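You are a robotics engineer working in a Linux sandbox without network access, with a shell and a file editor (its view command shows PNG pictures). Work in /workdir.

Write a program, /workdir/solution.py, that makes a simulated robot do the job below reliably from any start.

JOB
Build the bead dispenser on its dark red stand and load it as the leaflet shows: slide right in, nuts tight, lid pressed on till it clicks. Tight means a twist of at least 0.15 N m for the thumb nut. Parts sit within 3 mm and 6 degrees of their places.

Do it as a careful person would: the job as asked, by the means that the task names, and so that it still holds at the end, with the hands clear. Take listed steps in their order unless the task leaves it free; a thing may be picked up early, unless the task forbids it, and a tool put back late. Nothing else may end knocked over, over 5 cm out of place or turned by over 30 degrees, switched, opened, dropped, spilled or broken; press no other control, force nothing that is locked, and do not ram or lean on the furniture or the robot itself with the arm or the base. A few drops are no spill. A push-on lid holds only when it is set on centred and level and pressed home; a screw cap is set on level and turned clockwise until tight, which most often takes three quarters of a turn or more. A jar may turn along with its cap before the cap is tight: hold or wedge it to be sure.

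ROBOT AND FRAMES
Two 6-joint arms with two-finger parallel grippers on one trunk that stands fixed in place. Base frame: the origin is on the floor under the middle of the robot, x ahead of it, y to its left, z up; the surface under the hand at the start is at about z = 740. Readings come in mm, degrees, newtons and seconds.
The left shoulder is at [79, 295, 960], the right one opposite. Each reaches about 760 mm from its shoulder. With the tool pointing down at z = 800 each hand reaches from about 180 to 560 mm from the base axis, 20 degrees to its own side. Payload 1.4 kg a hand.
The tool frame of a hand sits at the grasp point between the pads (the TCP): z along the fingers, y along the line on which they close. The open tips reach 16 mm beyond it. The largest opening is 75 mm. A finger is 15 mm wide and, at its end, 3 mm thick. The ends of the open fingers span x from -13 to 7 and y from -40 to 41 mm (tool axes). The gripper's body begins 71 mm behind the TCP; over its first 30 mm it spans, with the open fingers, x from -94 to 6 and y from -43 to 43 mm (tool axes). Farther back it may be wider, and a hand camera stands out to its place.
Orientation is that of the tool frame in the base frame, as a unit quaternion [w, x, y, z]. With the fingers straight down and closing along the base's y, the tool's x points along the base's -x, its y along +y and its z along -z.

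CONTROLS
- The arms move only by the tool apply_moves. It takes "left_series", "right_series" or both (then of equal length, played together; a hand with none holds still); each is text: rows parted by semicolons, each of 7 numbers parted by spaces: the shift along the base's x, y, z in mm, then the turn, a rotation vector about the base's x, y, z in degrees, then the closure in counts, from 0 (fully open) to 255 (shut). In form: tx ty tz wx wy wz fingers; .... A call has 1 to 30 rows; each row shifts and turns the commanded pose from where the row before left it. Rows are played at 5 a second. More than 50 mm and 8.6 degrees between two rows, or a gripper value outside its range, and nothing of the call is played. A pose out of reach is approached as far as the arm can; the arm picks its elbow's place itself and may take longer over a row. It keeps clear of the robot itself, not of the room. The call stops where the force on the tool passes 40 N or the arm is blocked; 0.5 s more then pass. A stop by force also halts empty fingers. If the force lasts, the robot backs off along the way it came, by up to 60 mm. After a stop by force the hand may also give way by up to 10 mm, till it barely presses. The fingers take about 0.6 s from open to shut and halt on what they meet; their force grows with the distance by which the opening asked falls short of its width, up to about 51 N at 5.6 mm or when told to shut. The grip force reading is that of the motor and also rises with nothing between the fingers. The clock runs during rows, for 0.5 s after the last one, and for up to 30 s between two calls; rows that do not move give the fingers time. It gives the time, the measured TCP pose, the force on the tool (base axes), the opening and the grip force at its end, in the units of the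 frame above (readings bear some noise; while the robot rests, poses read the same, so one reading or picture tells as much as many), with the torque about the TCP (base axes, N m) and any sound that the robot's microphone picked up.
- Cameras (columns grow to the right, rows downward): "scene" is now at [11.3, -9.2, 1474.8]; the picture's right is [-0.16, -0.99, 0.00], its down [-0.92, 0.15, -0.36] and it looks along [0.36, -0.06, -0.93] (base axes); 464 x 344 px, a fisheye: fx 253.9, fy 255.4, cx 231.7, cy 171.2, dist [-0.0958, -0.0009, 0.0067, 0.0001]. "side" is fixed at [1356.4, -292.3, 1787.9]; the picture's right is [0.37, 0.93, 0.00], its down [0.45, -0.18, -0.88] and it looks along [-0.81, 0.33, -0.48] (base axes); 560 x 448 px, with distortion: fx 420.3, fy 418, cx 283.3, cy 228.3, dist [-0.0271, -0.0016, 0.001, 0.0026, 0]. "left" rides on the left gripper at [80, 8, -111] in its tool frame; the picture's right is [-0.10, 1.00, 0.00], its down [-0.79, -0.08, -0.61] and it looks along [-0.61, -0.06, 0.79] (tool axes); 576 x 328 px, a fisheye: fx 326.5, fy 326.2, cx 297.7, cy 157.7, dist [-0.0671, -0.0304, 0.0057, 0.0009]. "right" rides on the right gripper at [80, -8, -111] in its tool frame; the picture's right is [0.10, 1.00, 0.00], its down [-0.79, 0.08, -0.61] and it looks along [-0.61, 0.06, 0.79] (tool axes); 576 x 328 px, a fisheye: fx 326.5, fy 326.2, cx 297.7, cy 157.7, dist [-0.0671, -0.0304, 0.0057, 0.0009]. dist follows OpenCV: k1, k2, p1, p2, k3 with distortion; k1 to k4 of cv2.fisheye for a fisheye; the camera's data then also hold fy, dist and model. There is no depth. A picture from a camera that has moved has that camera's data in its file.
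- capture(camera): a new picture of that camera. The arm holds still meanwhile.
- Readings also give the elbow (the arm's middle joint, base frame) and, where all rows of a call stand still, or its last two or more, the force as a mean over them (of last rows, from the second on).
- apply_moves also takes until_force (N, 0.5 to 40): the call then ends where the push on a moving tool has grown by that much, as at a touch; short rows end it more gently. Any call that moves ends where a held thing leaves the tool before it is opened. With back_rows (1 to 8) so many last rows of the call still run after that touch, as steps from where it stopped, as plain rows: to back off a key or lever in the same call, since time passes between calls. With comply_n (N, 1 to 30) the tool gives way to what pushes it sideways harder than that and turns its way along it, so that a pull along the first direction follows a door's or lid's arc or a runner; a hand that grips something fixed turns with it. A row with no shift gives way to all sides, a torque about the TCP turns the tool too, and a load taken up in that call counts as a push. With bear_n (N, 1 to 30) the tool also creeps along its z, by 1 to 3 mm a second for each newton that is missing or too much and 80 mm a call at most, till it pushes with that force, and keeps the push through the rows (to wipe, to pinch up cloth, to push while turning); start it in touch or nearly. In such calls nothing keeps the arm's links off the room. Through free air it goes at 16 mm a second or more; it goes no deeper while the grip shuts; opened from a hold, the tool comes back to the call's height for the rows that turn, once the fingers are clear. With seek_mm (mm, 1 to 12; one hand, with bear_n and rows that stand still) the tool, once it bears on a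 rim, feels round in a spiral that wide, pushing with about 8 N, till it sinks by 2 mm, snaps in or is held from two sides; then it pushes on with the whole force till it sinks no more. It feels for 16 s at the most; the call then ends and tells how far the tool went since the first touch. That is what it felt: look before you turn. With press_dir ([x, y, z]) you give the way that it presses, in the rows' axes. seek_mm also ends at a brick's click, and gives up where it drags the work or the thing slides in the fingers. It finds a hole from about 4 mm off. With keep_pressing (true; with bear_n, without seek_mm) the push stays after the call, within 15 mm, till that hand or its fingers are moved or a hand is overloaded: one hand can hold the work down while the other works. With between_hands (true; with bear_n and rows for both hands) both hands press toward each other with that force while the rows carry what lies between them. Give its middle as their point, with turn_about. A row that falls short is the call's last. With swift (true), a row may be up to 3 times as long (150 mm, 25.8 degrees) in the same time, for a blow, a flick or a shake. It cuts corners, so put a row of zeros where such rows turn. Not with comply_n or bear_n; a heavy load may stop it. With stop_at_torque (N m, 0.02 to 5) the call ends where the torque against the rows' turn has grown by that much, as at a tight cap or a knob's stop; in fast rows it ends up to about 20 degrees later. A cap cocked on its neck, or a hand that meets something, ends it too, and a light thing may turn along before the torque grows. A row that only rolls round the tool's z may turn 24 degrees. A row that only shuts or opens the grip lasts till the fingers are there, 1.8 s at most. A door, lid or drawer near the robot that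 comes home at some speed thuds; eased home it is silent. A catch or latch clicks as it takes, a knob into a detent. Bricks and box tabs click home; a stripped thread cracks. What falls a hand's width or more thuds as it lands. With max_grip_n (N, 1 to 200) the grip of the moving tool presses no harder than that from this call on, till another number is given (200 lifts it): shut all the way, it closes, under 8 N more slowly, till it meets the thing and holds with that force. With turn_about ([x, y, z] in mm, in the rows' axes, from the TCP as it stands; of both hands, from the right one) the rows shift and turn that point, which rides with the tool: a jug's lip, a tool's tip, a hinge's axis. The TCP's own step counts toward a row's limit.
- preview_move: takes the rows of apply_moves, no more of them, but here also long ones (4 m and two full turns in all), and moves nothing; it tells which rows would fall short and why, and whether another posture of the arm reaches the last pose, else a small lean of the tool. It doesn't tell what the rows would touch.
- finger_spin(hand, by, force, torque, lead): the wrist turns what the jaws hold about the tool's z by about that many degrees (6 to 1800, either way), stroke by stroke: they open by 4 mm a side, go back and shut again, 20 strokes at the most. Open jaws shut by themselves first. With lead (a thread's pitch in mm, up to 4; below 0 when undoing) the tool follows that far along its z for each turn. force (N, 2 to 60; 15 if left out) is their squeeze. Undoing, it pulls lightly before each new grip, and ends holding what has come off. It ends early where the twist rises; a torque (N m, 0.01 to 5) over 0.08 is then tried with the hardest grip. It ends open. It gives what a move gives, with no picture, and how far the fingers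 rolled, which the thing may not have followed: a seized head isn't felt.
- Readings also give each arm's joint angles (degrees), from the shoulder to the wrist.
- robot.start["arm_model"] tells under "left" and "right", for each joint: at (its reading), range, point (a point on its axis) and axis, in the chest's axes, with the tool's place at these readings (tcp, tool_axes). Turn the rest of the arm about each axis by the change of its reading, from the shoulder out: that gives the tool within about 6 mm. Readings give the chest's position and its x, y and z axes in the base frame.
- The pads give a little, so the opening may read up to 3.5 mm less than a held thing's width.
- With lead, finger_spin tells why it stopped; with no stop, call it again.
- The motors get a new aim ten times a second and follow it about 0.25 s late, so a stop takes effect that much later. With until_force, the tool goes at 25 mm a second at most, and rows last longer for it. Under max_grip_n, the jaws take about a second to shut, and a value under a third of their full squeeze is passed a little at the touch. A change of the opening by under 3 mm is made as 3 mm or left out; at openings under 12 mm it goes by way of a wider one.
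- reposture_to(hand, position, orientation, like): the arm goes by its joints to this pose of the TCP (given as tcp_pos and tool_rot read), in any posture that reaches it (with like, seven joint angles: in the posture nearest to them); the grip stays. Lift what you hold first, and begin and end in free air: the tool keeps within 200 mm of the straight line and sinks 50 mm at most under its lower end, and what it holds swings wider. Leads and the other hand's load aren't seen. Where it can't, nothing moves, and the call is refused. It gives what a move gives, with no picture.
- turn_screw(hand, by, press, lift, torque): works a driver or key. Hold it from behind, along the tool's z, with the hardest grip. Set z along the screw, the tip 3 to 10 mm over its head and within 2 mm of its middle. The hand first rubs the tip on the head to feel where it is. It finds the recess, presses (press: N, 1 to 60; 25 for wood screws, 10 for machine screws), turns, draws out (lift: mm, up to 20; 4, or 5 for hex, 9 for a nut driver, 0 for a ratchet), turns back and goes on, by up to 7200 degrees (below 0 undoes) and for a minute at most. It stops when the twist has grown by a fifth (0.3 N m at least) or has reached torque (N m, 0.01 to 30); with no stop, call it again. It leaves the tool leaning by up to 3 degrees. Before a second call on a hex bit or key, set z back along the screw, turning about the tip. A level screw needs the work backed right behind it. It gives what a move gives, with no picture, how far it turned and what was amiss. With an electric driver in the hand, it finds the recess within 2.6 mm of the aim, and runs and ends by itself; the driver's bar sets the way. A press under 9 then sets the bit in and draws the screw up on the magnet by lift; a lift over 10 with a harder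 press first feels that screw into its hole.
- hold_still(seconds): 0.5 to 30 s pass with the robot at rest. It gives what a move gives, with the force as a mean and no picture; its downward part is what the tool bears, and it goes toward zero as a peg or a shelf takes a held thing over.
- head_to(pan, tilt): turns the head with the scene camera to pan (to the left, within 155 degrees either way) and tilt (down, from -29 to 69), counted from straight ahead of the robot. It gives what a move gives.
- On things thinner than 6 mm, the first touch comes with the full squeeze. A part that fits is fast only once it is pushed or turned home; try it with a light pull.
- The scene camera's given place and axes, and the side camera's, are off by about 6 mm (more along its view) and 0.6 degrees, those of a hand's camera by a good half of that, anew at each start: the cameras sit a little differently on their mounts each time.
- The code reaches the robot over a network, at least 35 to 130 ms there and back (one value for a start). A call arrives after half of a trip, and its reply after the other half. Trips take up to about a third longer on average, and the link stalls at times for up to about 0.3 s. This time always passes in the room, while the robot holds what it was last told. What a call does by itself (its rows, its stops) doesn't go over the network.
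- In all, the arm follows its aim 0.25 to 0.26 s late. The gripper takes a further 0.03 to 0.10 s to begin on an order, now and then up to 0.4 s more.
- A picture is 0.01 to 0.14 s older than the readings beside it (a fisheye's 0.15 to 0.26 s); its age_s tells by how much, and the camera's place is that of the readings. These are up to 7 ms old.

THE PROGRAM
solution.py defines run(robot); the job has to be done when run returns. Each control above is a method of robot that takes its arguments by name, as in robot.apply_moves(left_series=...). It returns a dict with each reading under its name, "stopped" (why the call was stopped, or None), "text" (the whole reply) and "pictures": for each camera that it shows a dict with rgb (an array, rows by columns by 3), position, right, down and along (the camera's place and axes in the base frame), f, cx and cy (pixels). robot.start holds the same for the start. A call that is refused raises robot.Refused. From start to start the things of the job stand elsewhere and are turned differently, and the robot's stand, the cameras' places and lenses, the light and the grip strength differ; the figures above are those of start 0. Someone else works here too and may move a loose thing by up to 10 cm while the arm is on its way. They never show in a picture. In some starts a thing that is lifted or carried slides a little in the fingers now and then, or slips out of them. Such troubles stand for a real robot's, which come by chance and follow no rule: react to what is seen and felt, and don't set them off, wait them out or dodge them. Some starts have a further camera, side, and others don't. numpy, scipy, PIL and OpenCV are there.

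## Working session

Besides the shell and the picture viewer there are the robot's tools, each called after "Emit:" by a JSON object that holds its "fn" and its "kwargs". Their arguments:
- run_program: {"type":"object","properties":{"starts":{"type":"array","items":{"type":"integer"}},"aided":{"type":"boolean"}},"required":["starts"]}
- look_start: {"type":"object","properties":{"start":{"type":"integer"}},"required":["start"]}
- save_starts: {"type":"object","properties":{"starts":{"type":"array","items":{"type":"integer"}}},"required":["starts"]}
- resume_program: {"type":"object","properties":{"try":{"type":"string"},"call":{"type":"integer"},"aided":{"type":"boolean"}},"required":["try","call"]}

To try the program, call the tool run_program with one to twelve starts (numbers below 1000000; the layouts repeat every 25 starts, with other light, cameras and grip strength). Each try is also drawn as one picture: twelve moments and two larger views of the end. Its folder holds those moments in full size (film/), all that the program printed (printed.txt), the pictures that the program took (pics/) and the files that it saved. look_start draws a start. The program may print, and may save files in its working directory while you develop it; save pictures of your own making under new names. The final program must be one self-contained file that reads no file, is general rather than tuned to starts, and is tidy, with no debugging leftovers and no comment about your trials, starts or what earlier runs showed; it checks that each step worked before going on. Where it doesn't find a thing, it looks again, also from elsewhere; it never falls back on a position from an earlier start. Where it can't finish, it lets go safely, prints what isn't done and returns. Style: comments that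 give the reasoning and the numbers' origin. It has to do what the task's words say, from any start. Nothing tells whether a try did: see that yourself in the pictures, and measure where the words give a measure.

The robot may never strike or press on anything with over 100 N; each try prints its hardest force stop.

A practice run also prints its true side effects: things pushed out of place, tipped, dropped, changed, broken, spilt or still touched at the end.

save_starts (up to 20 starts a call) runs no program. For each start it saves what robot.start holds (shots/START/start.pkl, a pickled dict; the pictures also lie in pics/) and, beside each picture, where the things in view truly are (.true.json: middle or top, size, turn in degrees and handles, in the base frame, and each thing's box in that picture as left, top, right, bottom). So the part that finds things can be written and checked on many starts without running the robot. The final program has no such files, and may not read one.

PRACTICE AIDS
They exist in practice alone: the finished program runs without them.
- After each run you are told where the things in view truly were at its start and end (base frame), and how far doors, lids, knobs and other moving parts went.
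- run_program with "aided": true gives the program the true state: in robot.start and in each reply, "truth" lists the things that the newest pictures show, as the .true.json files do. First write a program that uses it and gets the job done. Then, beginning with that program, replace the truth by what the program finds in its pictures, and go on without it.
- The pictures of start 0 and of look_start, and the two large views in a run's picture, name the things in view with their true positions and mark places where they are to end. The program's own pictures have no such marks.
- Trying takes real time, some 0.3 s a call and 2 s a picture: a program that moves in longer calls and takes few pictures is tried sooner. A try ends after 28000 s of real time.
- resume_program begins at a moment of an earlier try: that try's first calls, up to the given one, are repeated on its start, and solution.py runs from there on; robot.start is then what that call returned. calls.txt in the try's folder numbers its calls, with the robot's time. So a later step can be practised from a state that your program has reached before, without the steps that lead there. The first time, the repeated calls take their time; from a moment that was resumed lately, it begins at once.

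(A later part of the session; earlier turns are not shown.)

```bash
cd /workdir; cat dev/wrap.py dev/main.py dev/stops.py dev/pics.py dev/zoom.py dev/sub.py; cat dev/replay.py
```

```text
# ---- dev harness
import pickle, os, time, traceback
np.set_printoptions(precision=2,suppress=True,linewidth=170)
class Logged:
    def __init__(s,robot,replay=None):
        s._r=robot; s.Refused=robot.Refused; s.start=robot.start; s.log=[('start',{},s._pack(robot.start))]; s.truth=robot.start.get('truth')
    def _pack(s,r):
        r=dict(r)
        if 'pictures' in r:
            r['pictures']={k:dict(p,rgb=cv2.imencode('.png',p['rgb'])[1].tobytes()) for k,p in r['pictures'].items()}
        return r
    def __getattr__(s,name):
        def call(**kw):
            try: r=getattr(s._r,name)(**kw)
            except s.Refused as e:
                s.log.append((name,kw,('refused',str(e)))); print('REFUSED',name,e); raise
            s.log.append((name,kw,s._pack(r)))
            if 'truth' in r: s.truth=r['truth']
            return r
        return call
    def note(s,k,v): s.log.append(('note',k,v))
    def save(s): pickle.dump(s.log,open('log.pkl','wb'))

KIND={'dispenser slide':'slide','dispenser cover':'cover','dispenser tube':'tube','catch cup':'cup','gumball bead':'bead','thumb nut':'nut','dispenser lid':'lid','bead rest':'rest'}
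HH={'nut':7,'tube':41,'lid':6.5,'cup':9.3,'cover':10.4,'slide':18.5,'bead':9.7}
def _true_error(c,part):
    """believed minus true in the stand frame (needs the stand's true place from tmp/true_stands.json), then true tilt"""
    R=c.robot
    if not R.truth: return ''
    import json
    TS=json.load(open('/workdir/tmp/true_stands.json'))
    t=min(TS,key=lambda t:norm(np.subtract(t[:2],c.stand[:2,3])))
    if norm(np.subtract(t[:2],c.stand[:2,3]))>22: return ''
    S=upright([*t[:2],TABLE],t[2]); P=apply(inv(c.stand)@part.T,[0,0,HH[part.kind]])
    L=[(P-apply(inv(S),t['centre']),t['tilt']) for t in R.truth if KIND.get(t['name'])==part.kind]
    if not L: return ''
    e,tilt=min(L,key=lambda e:norm(e[0])); return f'TRUE {e.round(1)} tilt {tilt}'
Handler.true_error=_true_error
_run=run
def run(robot):
    import contextlib,sys
    cv2.setNumThreads(1)
    R=Logged(robot)
    with open('out.txt','w',buffering=1) as f, contextlib.redirect_stdout(sys.stdout if type(robot).__name__=='Fake' else f):
        try: _run(R)
        except Exception: traceback.print_exc(file=sys.stdout)
        print('cpu',time.process_time())
    R.save()
import sys,pickle,re
L=[e for e in pickle.load(open(sys.argv[1]+'/log.pkl','rb')) if e[0]!='note']
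lo,hi=(int(sys.argv[2]),int(sys.argv[3])) if len(sys.argv)>2 else (0,len(L))
for i,e in enumerate(L):
    if not lo<=i<=hi or i==0: continue
    if isinstance(e[2],tuple): print(i,e[2]); continue
    r=e[2]; x=[l for l in r['text'].split('\n') if not l.startswith(('left','right','chest','head','clock','stops so far','picture'))]
    if e[0]=='apply_moves' and (x or len(sys.argv)>4):
        s='left' if 'left_series' in e[1] else 'right'
        print(i,s[0],e[1][s+'_series'].count(';')+1,r[s+'_tcp_pos'],r[s+'_joint angles'],r[s+'_force'],' | '.join(x)[:260])
"""pics.py RUN : lists captures; pics.py RUN scale cols c1,c2.. shows raw pictures (no replay)."""
import sys,pickle,cv2,numpy as np
sys.path.insert(0,'/workdir/dev')
from replay import grid
L=[e for e in pickle.load(open(sys.argv[1]+'/log.pkl','rb')) if e[0]!='note']
if len(sys.argv)==2:
    print(' '.join(f"{i}{e[1]['camera'][0]}@{e[2]['clock']:.0f}" if 'clock' in e[2] else f"{i}{e[1]['camera'][0]}" for i,e in enumerate(L) if e[0]=='capture')); sys.exit()
ims=[]
for c in sys.argv[4].split(','):
    e=L[int(c)]; k,p=next(iter(e[2]['pictures'].items())); im=cv2.imdecode(np.frombuffer(p['rgb'],np.uint8),1)[...,::-1]
    if k!='scene': im=cv2.rotate(im,cv2.ROTATE_180)
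    if len(sys.argv)>5: x0,x1,y0,y1=map(int,sys.argv[5].split(',')); im=im[y0:y1,x0:x1]
    s=float(sys.argv[2]); im=cv2.resize(im,None,fx=s,fy=s,interpolation=cv2.INTER_CUBIC).copy(); cv2.putText(im,c,(3,14),0,.5,(0,255,255),1); ims.append(im)
grid(ims,int(sys.argv[3]))
"""zoom.py RUN scale cols calls x0,x1,y0,y1 : overlay crops (rotated picture coordinates)."""
import sys; sys.path.insert(0,'/workdir/dev')
from replay import *
calls=[int(c) for c in sys.argv[4].split(',')]
m,rec,f=replay(sys.argv[1],upto=max(calls)+1); s=float(sys.argv[2]); x0,x1,y0,y1=[int(int(v)*s) for v in sys.argv[5].split(',')]
grid([overlay(m,rec[c],c,s)[y0:y1,x0:x1] for c in calls],int(sys.argv[3]))
def sub(p,*pairs):
    p='/workdir/src/'+p; s=open(p).read()
    for a,b in pairs:
        assert s.count(a)==1,(p,a,s.count(a))
        s=s.replace(a,b)
    open(p,'w').write(s)
import os; os.environ["OPENBLAS_NUM_THREADS"]="1"
"""replay.py RUN [--src FILE] : re-runs a logged try offline; collects views with their fits in VIEWS."""
import sys,pickle,types,io,contextlib,os,numpy as np,cv2
np.set_printoptions(precision=2,suppress=True,linewidth=170)
def unpack(r):
    r=dict(r)
    if 'pictures' in r: r['pictures']={k:dict(p,rgb=cv2.imdecode(np.frombuffer(p['rgb'],np.uint8),1)) for k,p in r['pictures'].items()}
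    return r
class End(BaseException): pass
class Fake:
    class Refused(Exception): pass
    def __init__(s,log): s.L=[e for e in log if e[0]!='note']; s.start=unpack(s.L[0][2]); s.i=0
    def __getattr__(s,name):
        def call(**kw):
            s.i+=1
            if s.i>=len(s.L): raise End('log ends')
            n,k,r=s.L[s.i]
            if n!=name: raise End(f'diverged at call {s.i}: {name} vs {n}')
            if isinstance(r,tuple): raise s.Refused(r[1])
            return unpack(r)
        return call
def replay(run,src=None,quiet=True,upto=None):
    m=types.ModuleType('sol'); exec(compile(open(src or run+'/solution.py').read(),'sol','exec'),m.__dict__)
    fake=Fake(pickle.load(open(run+'/log.pkl','rb')))
    if upto: fake.L=fake.L[:upto+1]
    m.time=types.SimpleNamespace(sleep=lambda t:0,time=__import__('time').time,process_time=__import__('time').process_time)
    rec={}; init=m.View.__init__; fit=m.View.fit; cur=[None]
    def init2(s,picture,*a,**k): init(s,picture,*a,**k); s.call=fake.i; rec[fake.i]=dict(picture=picture,fits=[],T=s.T,hand=s.hand,opening=s.opening)
    def fit2(s,shape,T0,doubt,others=(),*a,**k):
        f=fit(s,shape,T0,doubt,others,*a,**k); rec[s.call]['fits'].append((shape,T0,f,list(others),s.T,s.hand)); return f
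    m.View.__init__=init2; m.View.fit=fit2; cwd=os.getcwd(); os.chdir('/tmp')
    try:
        with contextlib.redirect_stdout(io.StringIO() if quiet else sys.stdout): m.run(fake)
    except End as e: print(e)
    os.chdir(cwd); m.View.__init__=init; m.View.fit=fit
    return m,rec,fake
def overlay(m,r,call,s=1.5,minscore=0.0):
    v=m.View(r['picture'],r['T'],r['hand'],r['opening']); im=cv2.resize(r['picture']['rgb'][...,::-1],None,fx=s,fy=s,interpolation=cv2.INTER_CUBIC).copy()
    last={}
    for e in r['fits']:
        k=(id(e[0]),tuple(np.round(e[2].T[:2,3]/25))) if e[0].ball or len(e[0].solids)<4 else id(e[0])
        if k not in last or e[2].score*e[2].count**.5>=.95*last[k][2].score*last[k][2].count**.5: last[k]=e
    txt=str(call)
    for n,(shape,T0,f,others,T,hand) in enumerate(last.values()):
        if f.score<minscore: continue
        v.T,v.hand=T,hand; E,_=v.visible_edges(shape,f.T,getattr(v,'blockers',getattr(v,'surroundings',0))(others)); col=[(0,255,0),(255,255,0),(0,0,255),(255,0,255),(0,160,255)][n%5]
        if len(E):
            for u in v.in_picture(E,f.T)[0]: cv2.circle(im,tuple(np.round((u+.5)*s-.5).astype(int)),1,col,-1)
        txt+=f' | {f.score:.2f}/{f.count}'
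    if r['hand'] is not None: im=cv2.rotate(im,cv2.ROTATE_180).copy()
    cv2.putText(im,txt,(3,14),0,.45,(0,0,0),3);cv2.putText(im,txt,(3,14),0,.45,(0,255,255),1); return im
def grid(ims,cols,out='/workdir/tmp/m.png'):
    h=max(i.shape[0] for i in ims);w=max(i.shape[1] for i in ims);rows=(len(ims)+cols-1)//cols
    M=np.zeros((rows*h,cols*w,3),np.uint8)
    for k,i in enumerate(ims): r,c=divmod(k,cols);M[r*h:r*h+i.shape[0],c*w:c*w+i.shape[1]]=i
    cv2.imwrite(out,M)
if __name__=='__main__':
    # replay.py run scale cols idx,idx,... (indices into the list of pictures; a:b ranges)
    m,rec,f=replay(sys.argv[1]); calls=sorted(rec); print(calls); pick=[]
    for t in sys.argv[4].split(','):
        if ':' in t: a,b=t.split(':'); pick+=calls[int(a) if a else None:int(b) if b else None]
        elif t[0]=='c': pick.append(int(t[1:]))
        else: pick.append(calls[int(t)])
    grid([overlay(m,rec[c],c,float(sys.argv[2])) for c in pick],int(sys.argv[3]))
```

```bash
cd /workdir; ls runs/013_start14 runs/013_start14/film; tail -60 runs/013_start14/out.txt; python3 dev/pics.py runs/013_start14 | tr ' ' '\n' | tail -40 | tr '\n' ' '
```

```text
runs/013_start14:
calls.txt
film
film.png
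log.pkl
out.txt
pics
printed.txt
solution.py

runs/013_start14/film:
00_0s.png
01_32s.png
02_86s.png
03_142s.png
04_199s.png
05_279s.png
06_443s.png
07_614s.png
08_761s.png
09_901s.png
10_1111s.png
11_1298s.png
STEP bead 2 975.7
TAKE bead right 8.2 0 355 [ 516.22 -158.28  750.47]
  refit 1.0 1.0 36 [-2.27 -1.23 -0.65  0.   -0.   -0.  ]
  refit 1.0 1.0 36 [ 0.3  -0.04  1.01  0.    0.   -0.  ]
  refit 1.0 1.0 36 [-0.05  0.92  0.01 -0.01 -0.    0.  ]
  closed 18.6 [ 1.16 -0.5  -0.68]
   held 1.0 20 [ 0.14 -0.04  0.04  0.   -0.   -0.  ] anchor 0.0 0
   held 0.43 21 [ 0.09 -0.26 -0.26 -0.    0.   -0.  ] anchor 0.0 0
   held 0.52 21 [-0.05  0.16  0.34 -0.    0.   -0.  ] anchor 0.0 0
  line [-0.17  0.04 11.3   0.57  0.56 -0.25] TRUE [ 1.5  0.9 -0.3] tilt 49
   held 0.67 20 [-0.09  0.18  0.12 -0.    0.    0.  ] anchor 0.0 0
  line [ 0.58  0.18  0.58 -0.19 -0.12 -0.04] TRUE [ 0.3  0.6 -0. ] tilt 50
STEP bead 3 975.7
TAKE bead right 9.0 0 225 [ 511.41 -108.35  750.66]
  refit 1.0 1.0 36 [ 0.08  0.39  1.29 -0.    0.    0.  ]
  refit 1.0 1.0 36 [ 0.13 -0.1   0.36  0.    0.    0.  ]
  refit 0.89 0.89 36 [ 0.16 -0.03  0.43 -0.    0.    0.  ]
  closed 18.6 [-0.45  0.59 -1.81]
   held 1.0 20 [-0.23  0.13  0.16  0.    0.   -0.  ] anchor 0.58 40
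   held 0.75 20 [-0.02  0.03  0.02 -0.    0.    0.  ] anchor 0.0 0
   held 0.8 20 [ 0.02 -0.11 -0.18 -0.    0.    0.  ] anchor 0.0 0
  line [ 1.35 -0.89 11.39  0.35  0.4  -0.03] TRUE [ 1.4 -1.6 -0.2] tilt 49
   held 0.7 20 [-0.03  0.09  0.19 -0.    0.    0.  ] anchor 0.0 0
  line [ 0.56  0.88  1.04 -0.29 -0.28 -0.06] TRUE [ 1.6 -1.5  0.4] tilt 50
   held 0.8 20 [-0.01  0.02  0.02 -0.    0.    0.  ] anchor 0.0 0
  line [ 0.1   0.17 -0.28 -0.44  0.02  0.2 ] TRUE [ 2.3 -0.9  0.1] tilt 49
STEP lid 975.7
TAKE lid right 11.2 45 125 [ 593.17 -112.37  739.78]
  refit 0.87 0.87 65 [ 2.95 -0.92 -2.01 -0.09 -0.13  0.  ]
  refit 0.87 0.87 71 [ 0.23  0.28 -0.3  -0.05 -0.25  0.  ]
  refit 0.83 0.83 70 [-0.03  0.45 -0.14  0.02  0.03  0.  ]
  closed 40.6 [ 0.84 -0.12  1.94]
   held 0.84 52 [-0.04  0.03 -0.01  0.07  0.21 -0.  ] anchor 0.92 103
   held 0.91 52 [ 0.13  0.06  0.11  0.31 -0.28 -0.  ] anchor 0.28 8
   held 0.89 53 [ 0.14 -0.14 -0.02  0.01 -0.05  0.  ] anchor 0.0 0
  line [-0.1  -0.32  9.27 -0.17  0.62  0.04] TRUE [0.8 1.  2.7] tilt 1
   held 0.87 53 [ 0.05 -0.03 -0.02  0.12 -0.1   0.  ] anchor 0.0 0
  line [ 0.63  0.66  0.27  0.01 -0.19 -0.03] TRUE [-0.2  0.6  2.7] tilt 0
   held 0.87 53 [-0.   -0.02 -0.    0.01  0.01 -0.  ] anchor 0.0 0
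  line [ 0.65  0.6   0.36  0.01 -0.18 -0.04] TRUE [-0.1  0.6  2.8] tilt 0
   held 0.85 53 [-0.03 -0.01  0.   -0.05  0.03 -0.  ] anchor 0.0 0
  line [ 0.59  0.63  0.35 -0.04 -0.15 -0.03] TRUE [-0.1  0.6  2.8] tilt 0
  press -3 [-0.44 -0.88  1.58 -0.02  0.07 -0.19] [1.1, 1.4, -0.3] []
  press 0 [ 0.06 -0.23  2.87  0.17 -0.13 -0.15] [2.2, 2.8, 2.0] []
  press 3 [-0.31  0.13  1.68  0.04  0.09 -0.09] [-3.2, -2.0, 0.4] []
  press 6 [-0.1  -0.22  3.42  0.12  0.01 -0.17] [-1.1, 0.2, 0.5] []
  press 9 [-0.31  0.13  3.12  0.09 -0.05 -0.08] [3.4, 3.0, 1.2] []
  press 12 [-0.19  0.11  2.62  0.09 -0.05 -0.07] [1.3, 0.6, 1.4] []
  press 15 [ 0.27  0.26  2.71  0.12  0.01 -0.18] [-0.2, 0.8, 1.8] []
  press 18 [-0.78 -0.76  0.87 -0.02  0.07 -0.22] [-4.9, -2.7, -1.3] []
   held 0.87 39 [-0.07  0.1   0.07 -0.08 -0.04 -0.  ] anchor 0.03 9
  line [ 1.07  0.91 -1.53 -0.25  0.12 -0.03] TRUE [0.6 1.1 2.9] tilt 1
   held 0.89 53 [-0.02 -0.01 -0.06  0.11  0.18  0.  ] anchor 0.03 8
  line [ 0.58  0.24  1.39 -0.07 -0.03 -0.01] TRUE [-0.7 -0.4  2.8] tilt 0
  left 0.14 74 [ 1.39 -1.24  0.11  0.47  1.72  0.  ] TRUE [ 0.8  1.6 71.5] tilt 0
  left 0.06 79 [ 0.96  0.24  0.29 -0.26  0.07 -0.  ] TRUE [-0.8  1.  71.7] tilt 0
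  left 0.08 78 [ 0.99 -0.24  0.26  0.23  0.43 -0.  ] TRUE [-0.2  1.  71.7] tilt 0
Looking again for the lid: it didn't stay in its place
Stopped (can't find: lid). Not done: lid
cpu 42.599348789
644r 648r 652r 654r 656r 659r 661r 663r 670r 672r 674r 685r 693r 696r 698r 700r 703l 706r 709l 711l 714r 717l 720r 722r 725l 728r 731l 733l 735l 738r 741l 744r 746r 749l 751l 753l 756r 758r 761l 764r 
```

```bash
cd /workdir; python3 dev/stops.py runs/013_start14 595 670 all
```

```text
595 r 1 [507.4, 70.0, 912.9] [42.5, 41.8, 0.0, 71.9, 22.1, 102.9, 11.0] [-4.2, -3.6, -0.7] 
597 r 1 [507.6, 70.2, 913.2] [42.5, 41.8, 0.0, 71.8, 22.1, 102.9, 11.0] [-2.9, -3.8, -0.3] 
598 r 1 [507.4, 70.2, 913.7] [42.5, 41.7, 0.0, 71.8, 22.1, 102.9, 11.0] [2.1, 2.5, -0.9] 
599 r 1 [507.5, 69.4, 913.5] [42.4, 41.8, 0.0, 71.8, 22.1, 102.8, 10.6] [-1.9, -1.8, -1.3] 
601 r 2 [507.7, 69.4, 914.4] [42.4, 41.8, 0.0, 71.5, 22.5, 102.9, 10.6] [-3.3, -3.1, -0.5] heard: thud
602 r 4 [508.7, 68.9, 950.9] [42.2, 41.0, 0.0, 64.5, 30.4, 102.6, 11.0] [-1.0, -1.0, -3.2] 
603 r 26 [525.4, -157.5, 814.0] [12.0, 56.8, 0.0, 58.4, 68.6, 89.8, 106.8] [-1.4, -0.4, 2.5] 
605 r 3 [523.1, -158.6, 788.2] [11.9, 58.0, 0.0, 62.2, 63.7, 89.8, 106.8] [0.2, 0.2, 1.9] 
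607 r 2 [523.1, -158.6, 773.8] [11.9, 59.2, 0.0, 63.2, 61.5, 89.8, 106.8] [-0.4, -0.4, 0.3] 
608 r 1 [521.7, -158.2, 772.1] [11.9, 59.3, 0.0, 63.4, 61.3, 89.6, 106.9] [-7.5, -1.5, 1.0] 
609 r 1 [522.4, -156.4, 771.9] [12.1, 59.5, 0.0, 63.1, 61.3, 89.6, 106.8] [-4.8, -1.7, 0.9] 
611 r 2 [523.0, -156.1, 771.3] [12.1, 60.0, 0.0, 62.5, 61.7, 89.5, 106.7] [-3.0, -1.0, 0.6] 
612 r 4 [523.3, -155.6, 806.9] [12.2, 57.4, 0.0, 58.9, 67.9, 89.5, 106.8] [-0.1, 1.1, -2.3] 
614 r 30 [509.1, 69.0, 930.1] [42.0, 41.2, 0.0, 69.0, 25.4, 102.2, 11.8] [0.2, -0.5, 2.0] 
616 r 2 [509.4, 69.3, 929.2] [42.0, 41.4, 0.0, 68.8, 25.5, 102.2, 11.8] [-4.4, -4.1, 0.1] 
618 r 1 [508.9, 69.0, 919.9] [42.0, 41.7, 0.0, 70.4, 23.7, 102.2, 11.8] [0.1, 0.7, 1.6] 
619 r 1 [508.2, 69.8, 917.6] [42.3, 41.9, 0.0, 70.4, 23.6, 102.6, 11.7] [-3.4, -3.9, 0.4] 
620 r 1 [509.0, 70.6, 918.4] [42.4, 41.9, 0.0, 70.6, 23.1, 102.9, 11.0] [0.4, -0.5, 1.9] 
622 r 2 [509.8, 70.3, 918.5] [42.3, 41.9, 0.0, 70.7, 22.8, 102.9, 11.0] [0.6, 1.2, 1.1] heard: thud
623 r 4 [511.8, 69.8, 960.2] [42.0, 41.2, 0.0, 62.2, 31.8, 102.6, 11.4] [-4.0, -4.5, -2.1] 
624 r 24 [522.8, -111.0, 813.1] [27.1, 61.4, 0.0, 49.9, 72.8, 90.1, -107.5] [-0.4, 0.5, 1.6] 
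626 r 2 [522.0, -110.5, 789.1] [27.2, 62.8, 0.0, 52.6, 68.7, 90.1, -107.4] [-6.6, -3.0, 0.9] 
628 r 2 [522.3, -110.5, 775.7] [27.1, 63.8, 0.0, 53.8, 66.5, 90.1, -107.4] [-1.6, -0.2, 1.9] 
629 r 1 [522.5, -110.2, 773.4] [27.0, 64.1, 0.0, 53.6, 66.6, 89.8, -108.3] [-0.8, 0.2, 1.0] 
631 r 2 [521.9, -110.3, 771.4] [27.0, 64.1, 0.0, 54.1, 66.1, 89.7, -108.5] [4.5, 3.0, -0.6] 
632 r 4 [522.3, -110.3, 808.0] [27.0, 61.8, 0.0, 50.1, 72.5, 89.7, -108.6] [1.2, 1.6, -1.5] 
634 r 25 [509.1, 68.4, 926.5] [41.9, 41.6, 0.0, 69.0, 25.4, 101.8, 10.7] [-2.0, -2.1, -0.2] 
636 r 2 [510.9, 69.4, 928.7] [41.9, 41.7, 0.0, 68.4, 25.5, 101.8, 10.9] [-6.2, -5.5, -2.5] 
638 r 1 [510.0, 69.3, 919.4] [41.9, 41.9, 0.0, 70.0, 23.8, 101.8, 10.9] [1.2, 1.0, 0.8] 
639 r 1 [509.4, 70.0, 917.4] [42.0, 42.0, 0.0, 70.4, 23.3, 101.9, 10.9] [-2.4, -2.5, 0.8] 
640 r 1 [510.3, 70.9, 917.0] [42.1, 41.9, 0.0, 71.0, 22.3, 102.2, 10.8] [1.1, 1.5, 0.6] 
641 r 1 [510.4, 71.3, 917.7] [42.3, 41.9, 0.0, 70.8, 22.4, 102.5, 10.7] [-1.7, -2.6, 0.0] 
642 r 1 [510.1, 72.5, 919.0] [42.4, 42.0, 0.0, 70.4, 22.7, 102.6, 10.7] [-4.0, -4.6, -1.0] 
643 r 1 [509.9, 71.6, 918.4] [42.4, 42.2, 0.0, 70.2, 23.0, 102.8, 10.5] [-4.6, -4.1, -0.1] 
645 r 1 [510.0, 71.7, 918.5] [42.4, 42.2, 0.0, 70.2, 23.0, 102.8, 10.5] [-2.7, -3.5, 0.7] 
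646 r 1 [510.0, 71.7, 918.5] [42.4, 42.2, 0.0, 70.2, 23.0, 102.8, 10.5] [-4.1, -3.1, -0.2] 
647 r 1 [509.7, 70.8, 917.4] [42.3, 42.2, 0.0, 70.2, 23.3, 102.5, 10.4] [-4.0, -4.5, -1.3] 
649 r 2 [509.2, 69.7, 915.7] [42.2, 42.1, 0.0, 70.6, 23.1, 102.5, 10.4] [2.1, 2.5, 0.9] 
650 r 4 [510.7, 68.6, 953.0] [42.0, 41.6, 0.0, 62.8, 31.6, 102.3, 10.4] [-0.4, 0.7, -3.0] 
651 r 14 [599.7, -115.4, 791.0] [15.9, 52.8, 0.0, 78.6, 9.8, 76.1, -13.5] [0.4, 0.2, 2.5] 
653 r 3 [601.3, -115.9, 762.5] [15.8, 56.5, 0.0, 78.5, 6.4, 76.1, -13.5] [-3.0, -0.5, 0.7] 
655 r 2 [602.9, -116.3, 748.1] [15.7, 58.5, 0.0, 78.4, 4.3, 76.0, -13.6] [0.6, 0.6, 0.8] 
657 r 2 [603.7, -115.7, 748.5] [15.7, 58.6, 0.0, 78.3, 4.1, 76.1, -13.7] [-1.5, 0.5, 1.8] 
658 r 4 [604.5, -115.6, 785.0] [15.7, 54.4, 0.0, 76.8, 9.9, 76.0, -13.3] [0.8, 0.8, -1.6] 
660 r 10 [548.6, 24.2, 928.7] [32.0, 46.2, 0.0, 58.4, 34.7, 83.4, -4.9] [-0.3, 0.0, -2.2] 
662 r 8 [509.8, 67.7, 931.4] [38.8, 45.3, 0.0, 58.9, 35.7, 88.4, -0.3] [4.0, 1.6, 1.1] 
664 r 1 [509.2, 68.0, 922.4] [38.9, 45.2, 0.0, 61.2, 33.5, 88.4, -0.3] [-2.1, -0.4, -0.3] 
665 r 1 [509.6, 68.6, 920.5] [38.9, 45.1, 0.0, 61.9, 32.5, 88.3, -0.2] [3.7, 3.7, 1.2] 
666 r 1 [509.4, 68.5, 920.5] [38.9, 45.1, 0.0, 62.0, 32.5, 88.4, -0.3] [4.3, 4.1, -0.3] 
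667 r 1 [509.5, 68.1, 920.7] [39.2, 45.0, 0.0, 62.1, 32.5, 89.4, -0.3] [4.7, 3.3, -0.3] 
668 r 1 [510.3, 69.5, 923.5] [39.1, 45.1, 0.0, 61.5, 32.6, 88.9, -0.4] [-3.1, -2.7, -1.1] 
669 r 1 [509.5, 69.2, 922.3] [39.1, 45.0, 0.0, 61.8, 32.5, 88.9, -0.4] [3.7, 2.9, 0.2] 
```

```bash
cd /workdir; python3 dev/pics.py runs/013_start14 1 3 594,600,615,621,635,644,648,652,661; cat runs/013_start14/calls.txt | sed -n '590,602p;648,655p'
```

```text
590 997.7 s capture
591 998.5 s apply_moves
592 999.3 s apply_moves
593 1000.0 s apply_moves
594 1000.8 s apply_moves
595 1001.6 s apply_moves
596 1001.9 s capture
597 1002.7 s apply_moves
598 1003.5 s apply_moves
599 1004.2 s apply_moves
600 1004.5 s capture
601 1005.7 s apply_moves
602 1007.1 s apply_moves
648 1063.7 s capture
649 1064.9 s apply_moves
650 1066.3 s apply_moves
651 1070.0 s apply_moves
652 1070.3 s capture
653 1071.5 s apply_moves
654 1071.8 s capture
655 1072.8 s apply_movesTraceback (most recent call last):
  File "/workdir/dev/pics.py", line 10, in <module>
    e=L[int(c)]; k,p=next(iter(e[2]['pictures'].items())); im=cv2.imdecode(np.frombuffer(p['rgb'],np.uint8),1)[...,::-1]
                     ~~~~^^^^^^^^^^^^^^^^^^^^^^^^^^^^^^^^
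StopIteration
```

View /workdir/tmp/m.png

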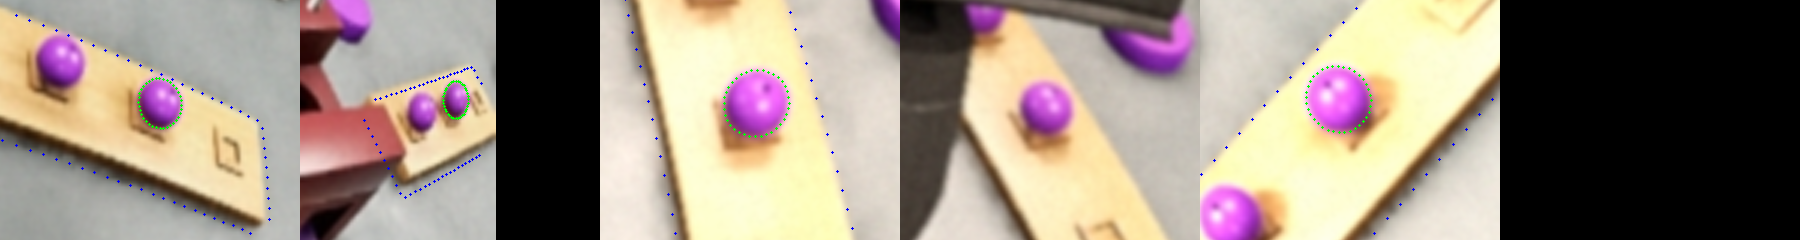

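```bash
cd /workdir; python3 dev/pics.py runs/013_start14 | tr ' ' '\n' | tail -70 | head -36| tr '\n' ' '; python3 dev/pics.py runs/013_start14 1 3 590,600,615,621,635,637,648,652,661
```

```text
547l 550l 552l 554l 562l 565l 567l 571l 574r 576r 578r 583r 586r 588r 590r 596r 600r 604r 606r 610r 613r 615r 617r 621r 625r 627r 630r 633r 635r 637r 644r 648r 652r 654r 656r 659r 
```

View /workdir/tmp/m.png

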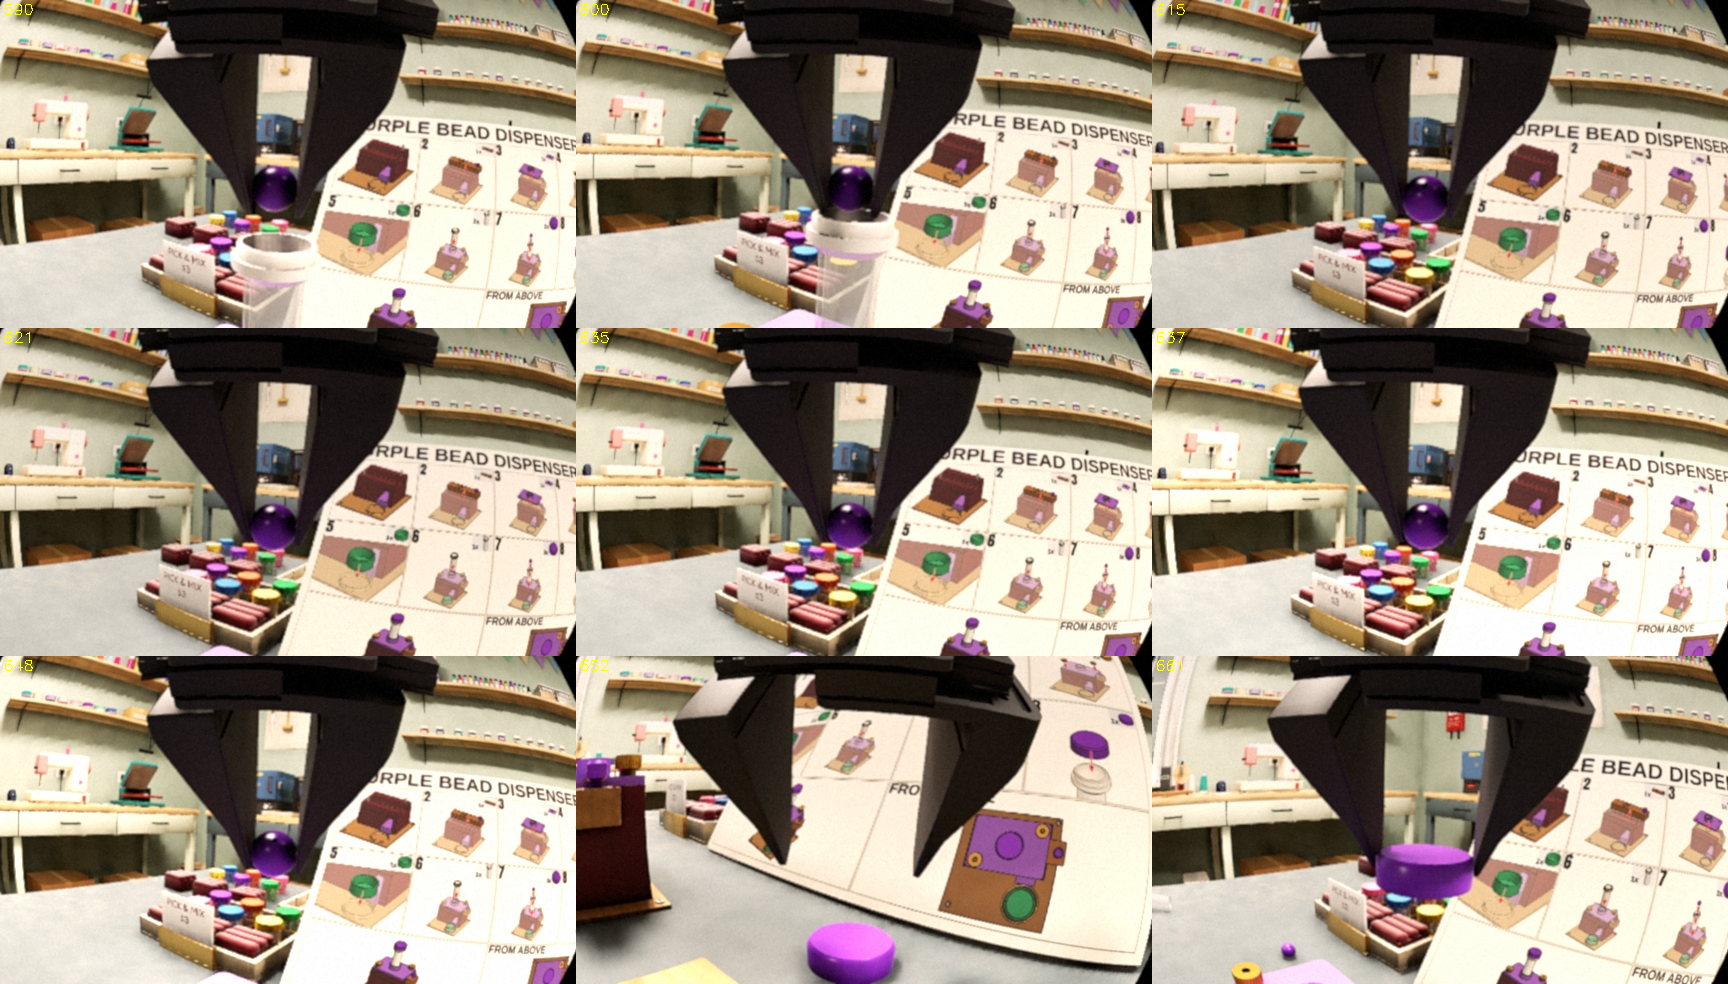

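```bash
cd /workdir; grep -n "STEP tube" -A32 runs/013_start14/out.txt; cat runs/013_start14/printed.txt | head -30; python3 dev/pics.py runs/013_start14 1 3 571,574,586,588,596,604,606,610,613; python3 dev/stops.py runs/013_start14 566 594 all
```

```text
207:STEP tube 932.1
208-TAKE tube left 8.6 40 25 [ 323.93 -259.95  740.83]
209-  refit 0.62 0.78 101 [-1.15  2.23  6.95 -0.29  0.24 -0.  ]
210-  refit 0.57 0.71 109 [ 0.21 -0.55  8.43 -0.31  0.19 -0.  ]
211-  refit 0.59 0.74 108 [ 0.32  0.01  8.06 -0.38  0.21 -0.  ]
212-  refit 0.15 0.18 114 [-0.14 -0.22 -0.18 -0.09  0.06 -0.  ]
213-  refit 0.22 0.27 127 [ 0.12 -0.15  0.13 -0.1   0.1   0.  ]
214-  closed 38.1 [ 0.61 -1.65  0.05]
215-   WIDE 0.26 0.44 [ 0.67 -2.66  7.72 -1.07  0.38  0.  ]
216-   held 0.44 104 [ 0.67 -2.66  7.72 -1.07  0.38  0.  ] anchor 0.0 0
217-   held 0.47 103 [-0.13  0.66 -0.07  0.55  0.12 -0.  ] anchor 0.78 100
218-   held 0.56 103 [ 0.06 -0.13  0.04 -0.05 -0.14  0.  ] anchor 0.67 35
219-  line [-2.28 -0.87  8.44 -0.3   0.96  0.65] TRUE [ 0.1 -0.6 -0.3] tilt 1
220-   held 0.59 103 [ 0.04 -0.01 -0.02 -0.01 -0.03  0.  ] anchor 0.72 58
221-  line [ 1.53  1.11  0.12  0.18 -0.39 -0.34] TRUE [-1.5 -0.7  0.4] tilt 1
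222-   held 0.57 103 [0.01 0.06 0.01 0.05 0.03 0.  ] anchor 0.68 54
223-  line [ 0.46 -0.04  0.18  0.26 -0.2  -0.32] TRUE [-1.3 -0.7  0.5] tilt 1
224-   held 0.51 90 [-0.01  0.57 -0.08  0.45  0.04 -0.  ] anchor 0.65 73
225-  peck 0 0 False in by 4.4 [-1.28  0.74  2.08  0.24 -0.07 -0.26] [0.0, 0.0, 1.1] TRUE [-1.2 -0.3  0.9] tilt 1
226-  left 0.59 107 [-0.49  0.23  0.76 -0.37  0.58 -0.  ] TRUE [-1.  -1.1  1.5] tilt 0
227-STEP bead 1 968.6
228-TAKE bead right 6.4 0 185 [ 532.63 -302.23  739.72]
229-  refit 0.84 0.84 36 [ 8.45 -0.03 -2.88  0.    0.01 -0.  ]
230-  refit 0.79 0.79 36 [ 0.42 -0.68 -2.53  0.    0.   -0.  ]
231-  refit 0.8 0.8 36 [ 0.09 -0.14  0.26  0.    0.    0.  ]
232-  refit 0.1 0.1 36 [-0.13  0.01 -0.01 -0.   -0.   -0.  ]
233-  closed 18.9 [ 0.75 -0.38  0.25]
234-   held 1.0 21 [-0.38  3.67  2.37  0.    0.   -0.  ] anchor 0.0 0
235-   held 0.82 21 [-0.06  0.13  0.11  0.   -0.    0.  ] anchor 0.39 10
236-   held 0.77 21 [-0.02  0.19  0.47 -0.    0.    0.  ] anchor 0.0 0
237-  line [-0.23  0.72 12.26  0.31  0.64  0.11] TRUE [ 1.8 -1.2  0.7] tilt 74
238-   held 0.82 21 [ 0.02 -0.09 -0.21 -0.    0.   -0.  ] anchor 0.0 0
239-  line [ 0.59  0.58  0.05 -0.07 -0.13 -0.18] TRUE [ 0.9 -0.4  0.4] tilt 75
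566 l 2 [501.7, 79.4, 913.3] [20.4, 29.8, 0.0, 87.4, 30.6, 63.1, -35.8] [0.0, 0.0, 1.1] 
568 l 2 [502.6, 81.0, 903.2] [20.2, 30.4, 0.0, 88.9, 28.4, 63.0, -35.6] [-0.3, 0.9, 3.5] 
569 l 2 [502.5, 80.9, 903.3] [20.2, 30.4, 0.0, 88.9, 28.4, 62.8, -35.6] [-1.7, -0.4, 1.7] 
570 l 4 [501.6, 79.6, 941.3] [20.3, 28.5, 0.0, 83.1, 36.0, 62.9, -34.8] [-0.1, 0.4, -2.6] 
572 l 26 [196.4, 531.7, 1006.9] [-60.0, 7.7, 0.0, 90.0, 80.7, 89.9, 2.4] [2.2, 3.2, 0.9] 
573 r 23 [541.5, -297.6, 802.5] [5.4, 60.9, 0.0, 53.4, 70.1, 89.5, -89.1] [2.1, 0.2, 1.3] 
575 r 2 [549.6, -297.8, 801.6] [5.3, 63.8, 0.0, 47.9, 72.6, 89.6, -89.4] [5.6, 0.7, -0.3] 
577 r 3 [550.6, -298.7, 775.7] [5.2, 65.7, 0.0, 50.2, 68.4, 89.6, -89.5] [0.2, 0.4, 1.7] 
579 r 2 [549.1, -296.6, 760.7] [5.2, 66.9, 0.0, 51.2, 66.5, 89.0, -89.5] [-0.7, 0.4, 1.3] 
580 r 1 [550.0, -298.8, 757.7] [5.3, 66.7, 0.0, 52.6, 65.0, 89.9, -90.0] [2.3, 1.4, 0.6] 
581 r 1 [551.6, -298.7, 758.5] [5.2, 66.8, 0.0, 52.0, 65.2, 89.9, -90.3] [-4.6, -1.2, 1.0] 
582 r 1 [550.3, -298.6, 758.3] [5.3, 66.7, 0.0, 52.4, 65.1, 89.9, -90.3] [1.9, 0.5, -0.4] 
584 r 2 [550.9, -298.5, 759.1] [5.3, 66.7, 0.0, 52.0, 65.4, 89.9, -90.4] [2.4, 0.1, -0.1] 
585 r 4 [551.2, -298.9, 797.3] [5.2, 64.0, 0.0, 48.6, 71.6, 89.9, -90.4] [8.4, 1.5, -0.6] 
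587 r 16 [531.4, 15.0, 920.7] [35.4, 37.9, 0.0, 76.3, 21.3, 97.2, 6.4] [1.7, 0.8, -0.4] 
589 r 6 [507.5, 69.6, 925.6] [42.1, 41.5, 0.0, 69.3, 25.2, 101.9, 11.2] [0.6, 0.0, 1.1] 
591 r 1 [507.2, 68.4, 915.1] [42.1, 41.6, 0.0, 71.4, 23.0, 101.9, 11.2] [-0.3, 1.4, 2.6] 
592 r 1 [508.1, 69.6, 913.9] [42.2, 41.8, 0.0, 71.6, 22.3, 102.3, 11.1] [-2.1, -2.2, 0.7] 
593 r 1 [507.8, 69.1, 912.6] [42.3, 41.8, 0.0, 71.9, 22.1, 102.5, 11.0] [0.2, -0.1, 1.4] 
594 r 1 [507.6, 69.4, 912.7] [42.4, 41.8, 0.0, 71.9, 22.1, 102.8, 11.0] [-2.7, -3.9, 0.2] 
```

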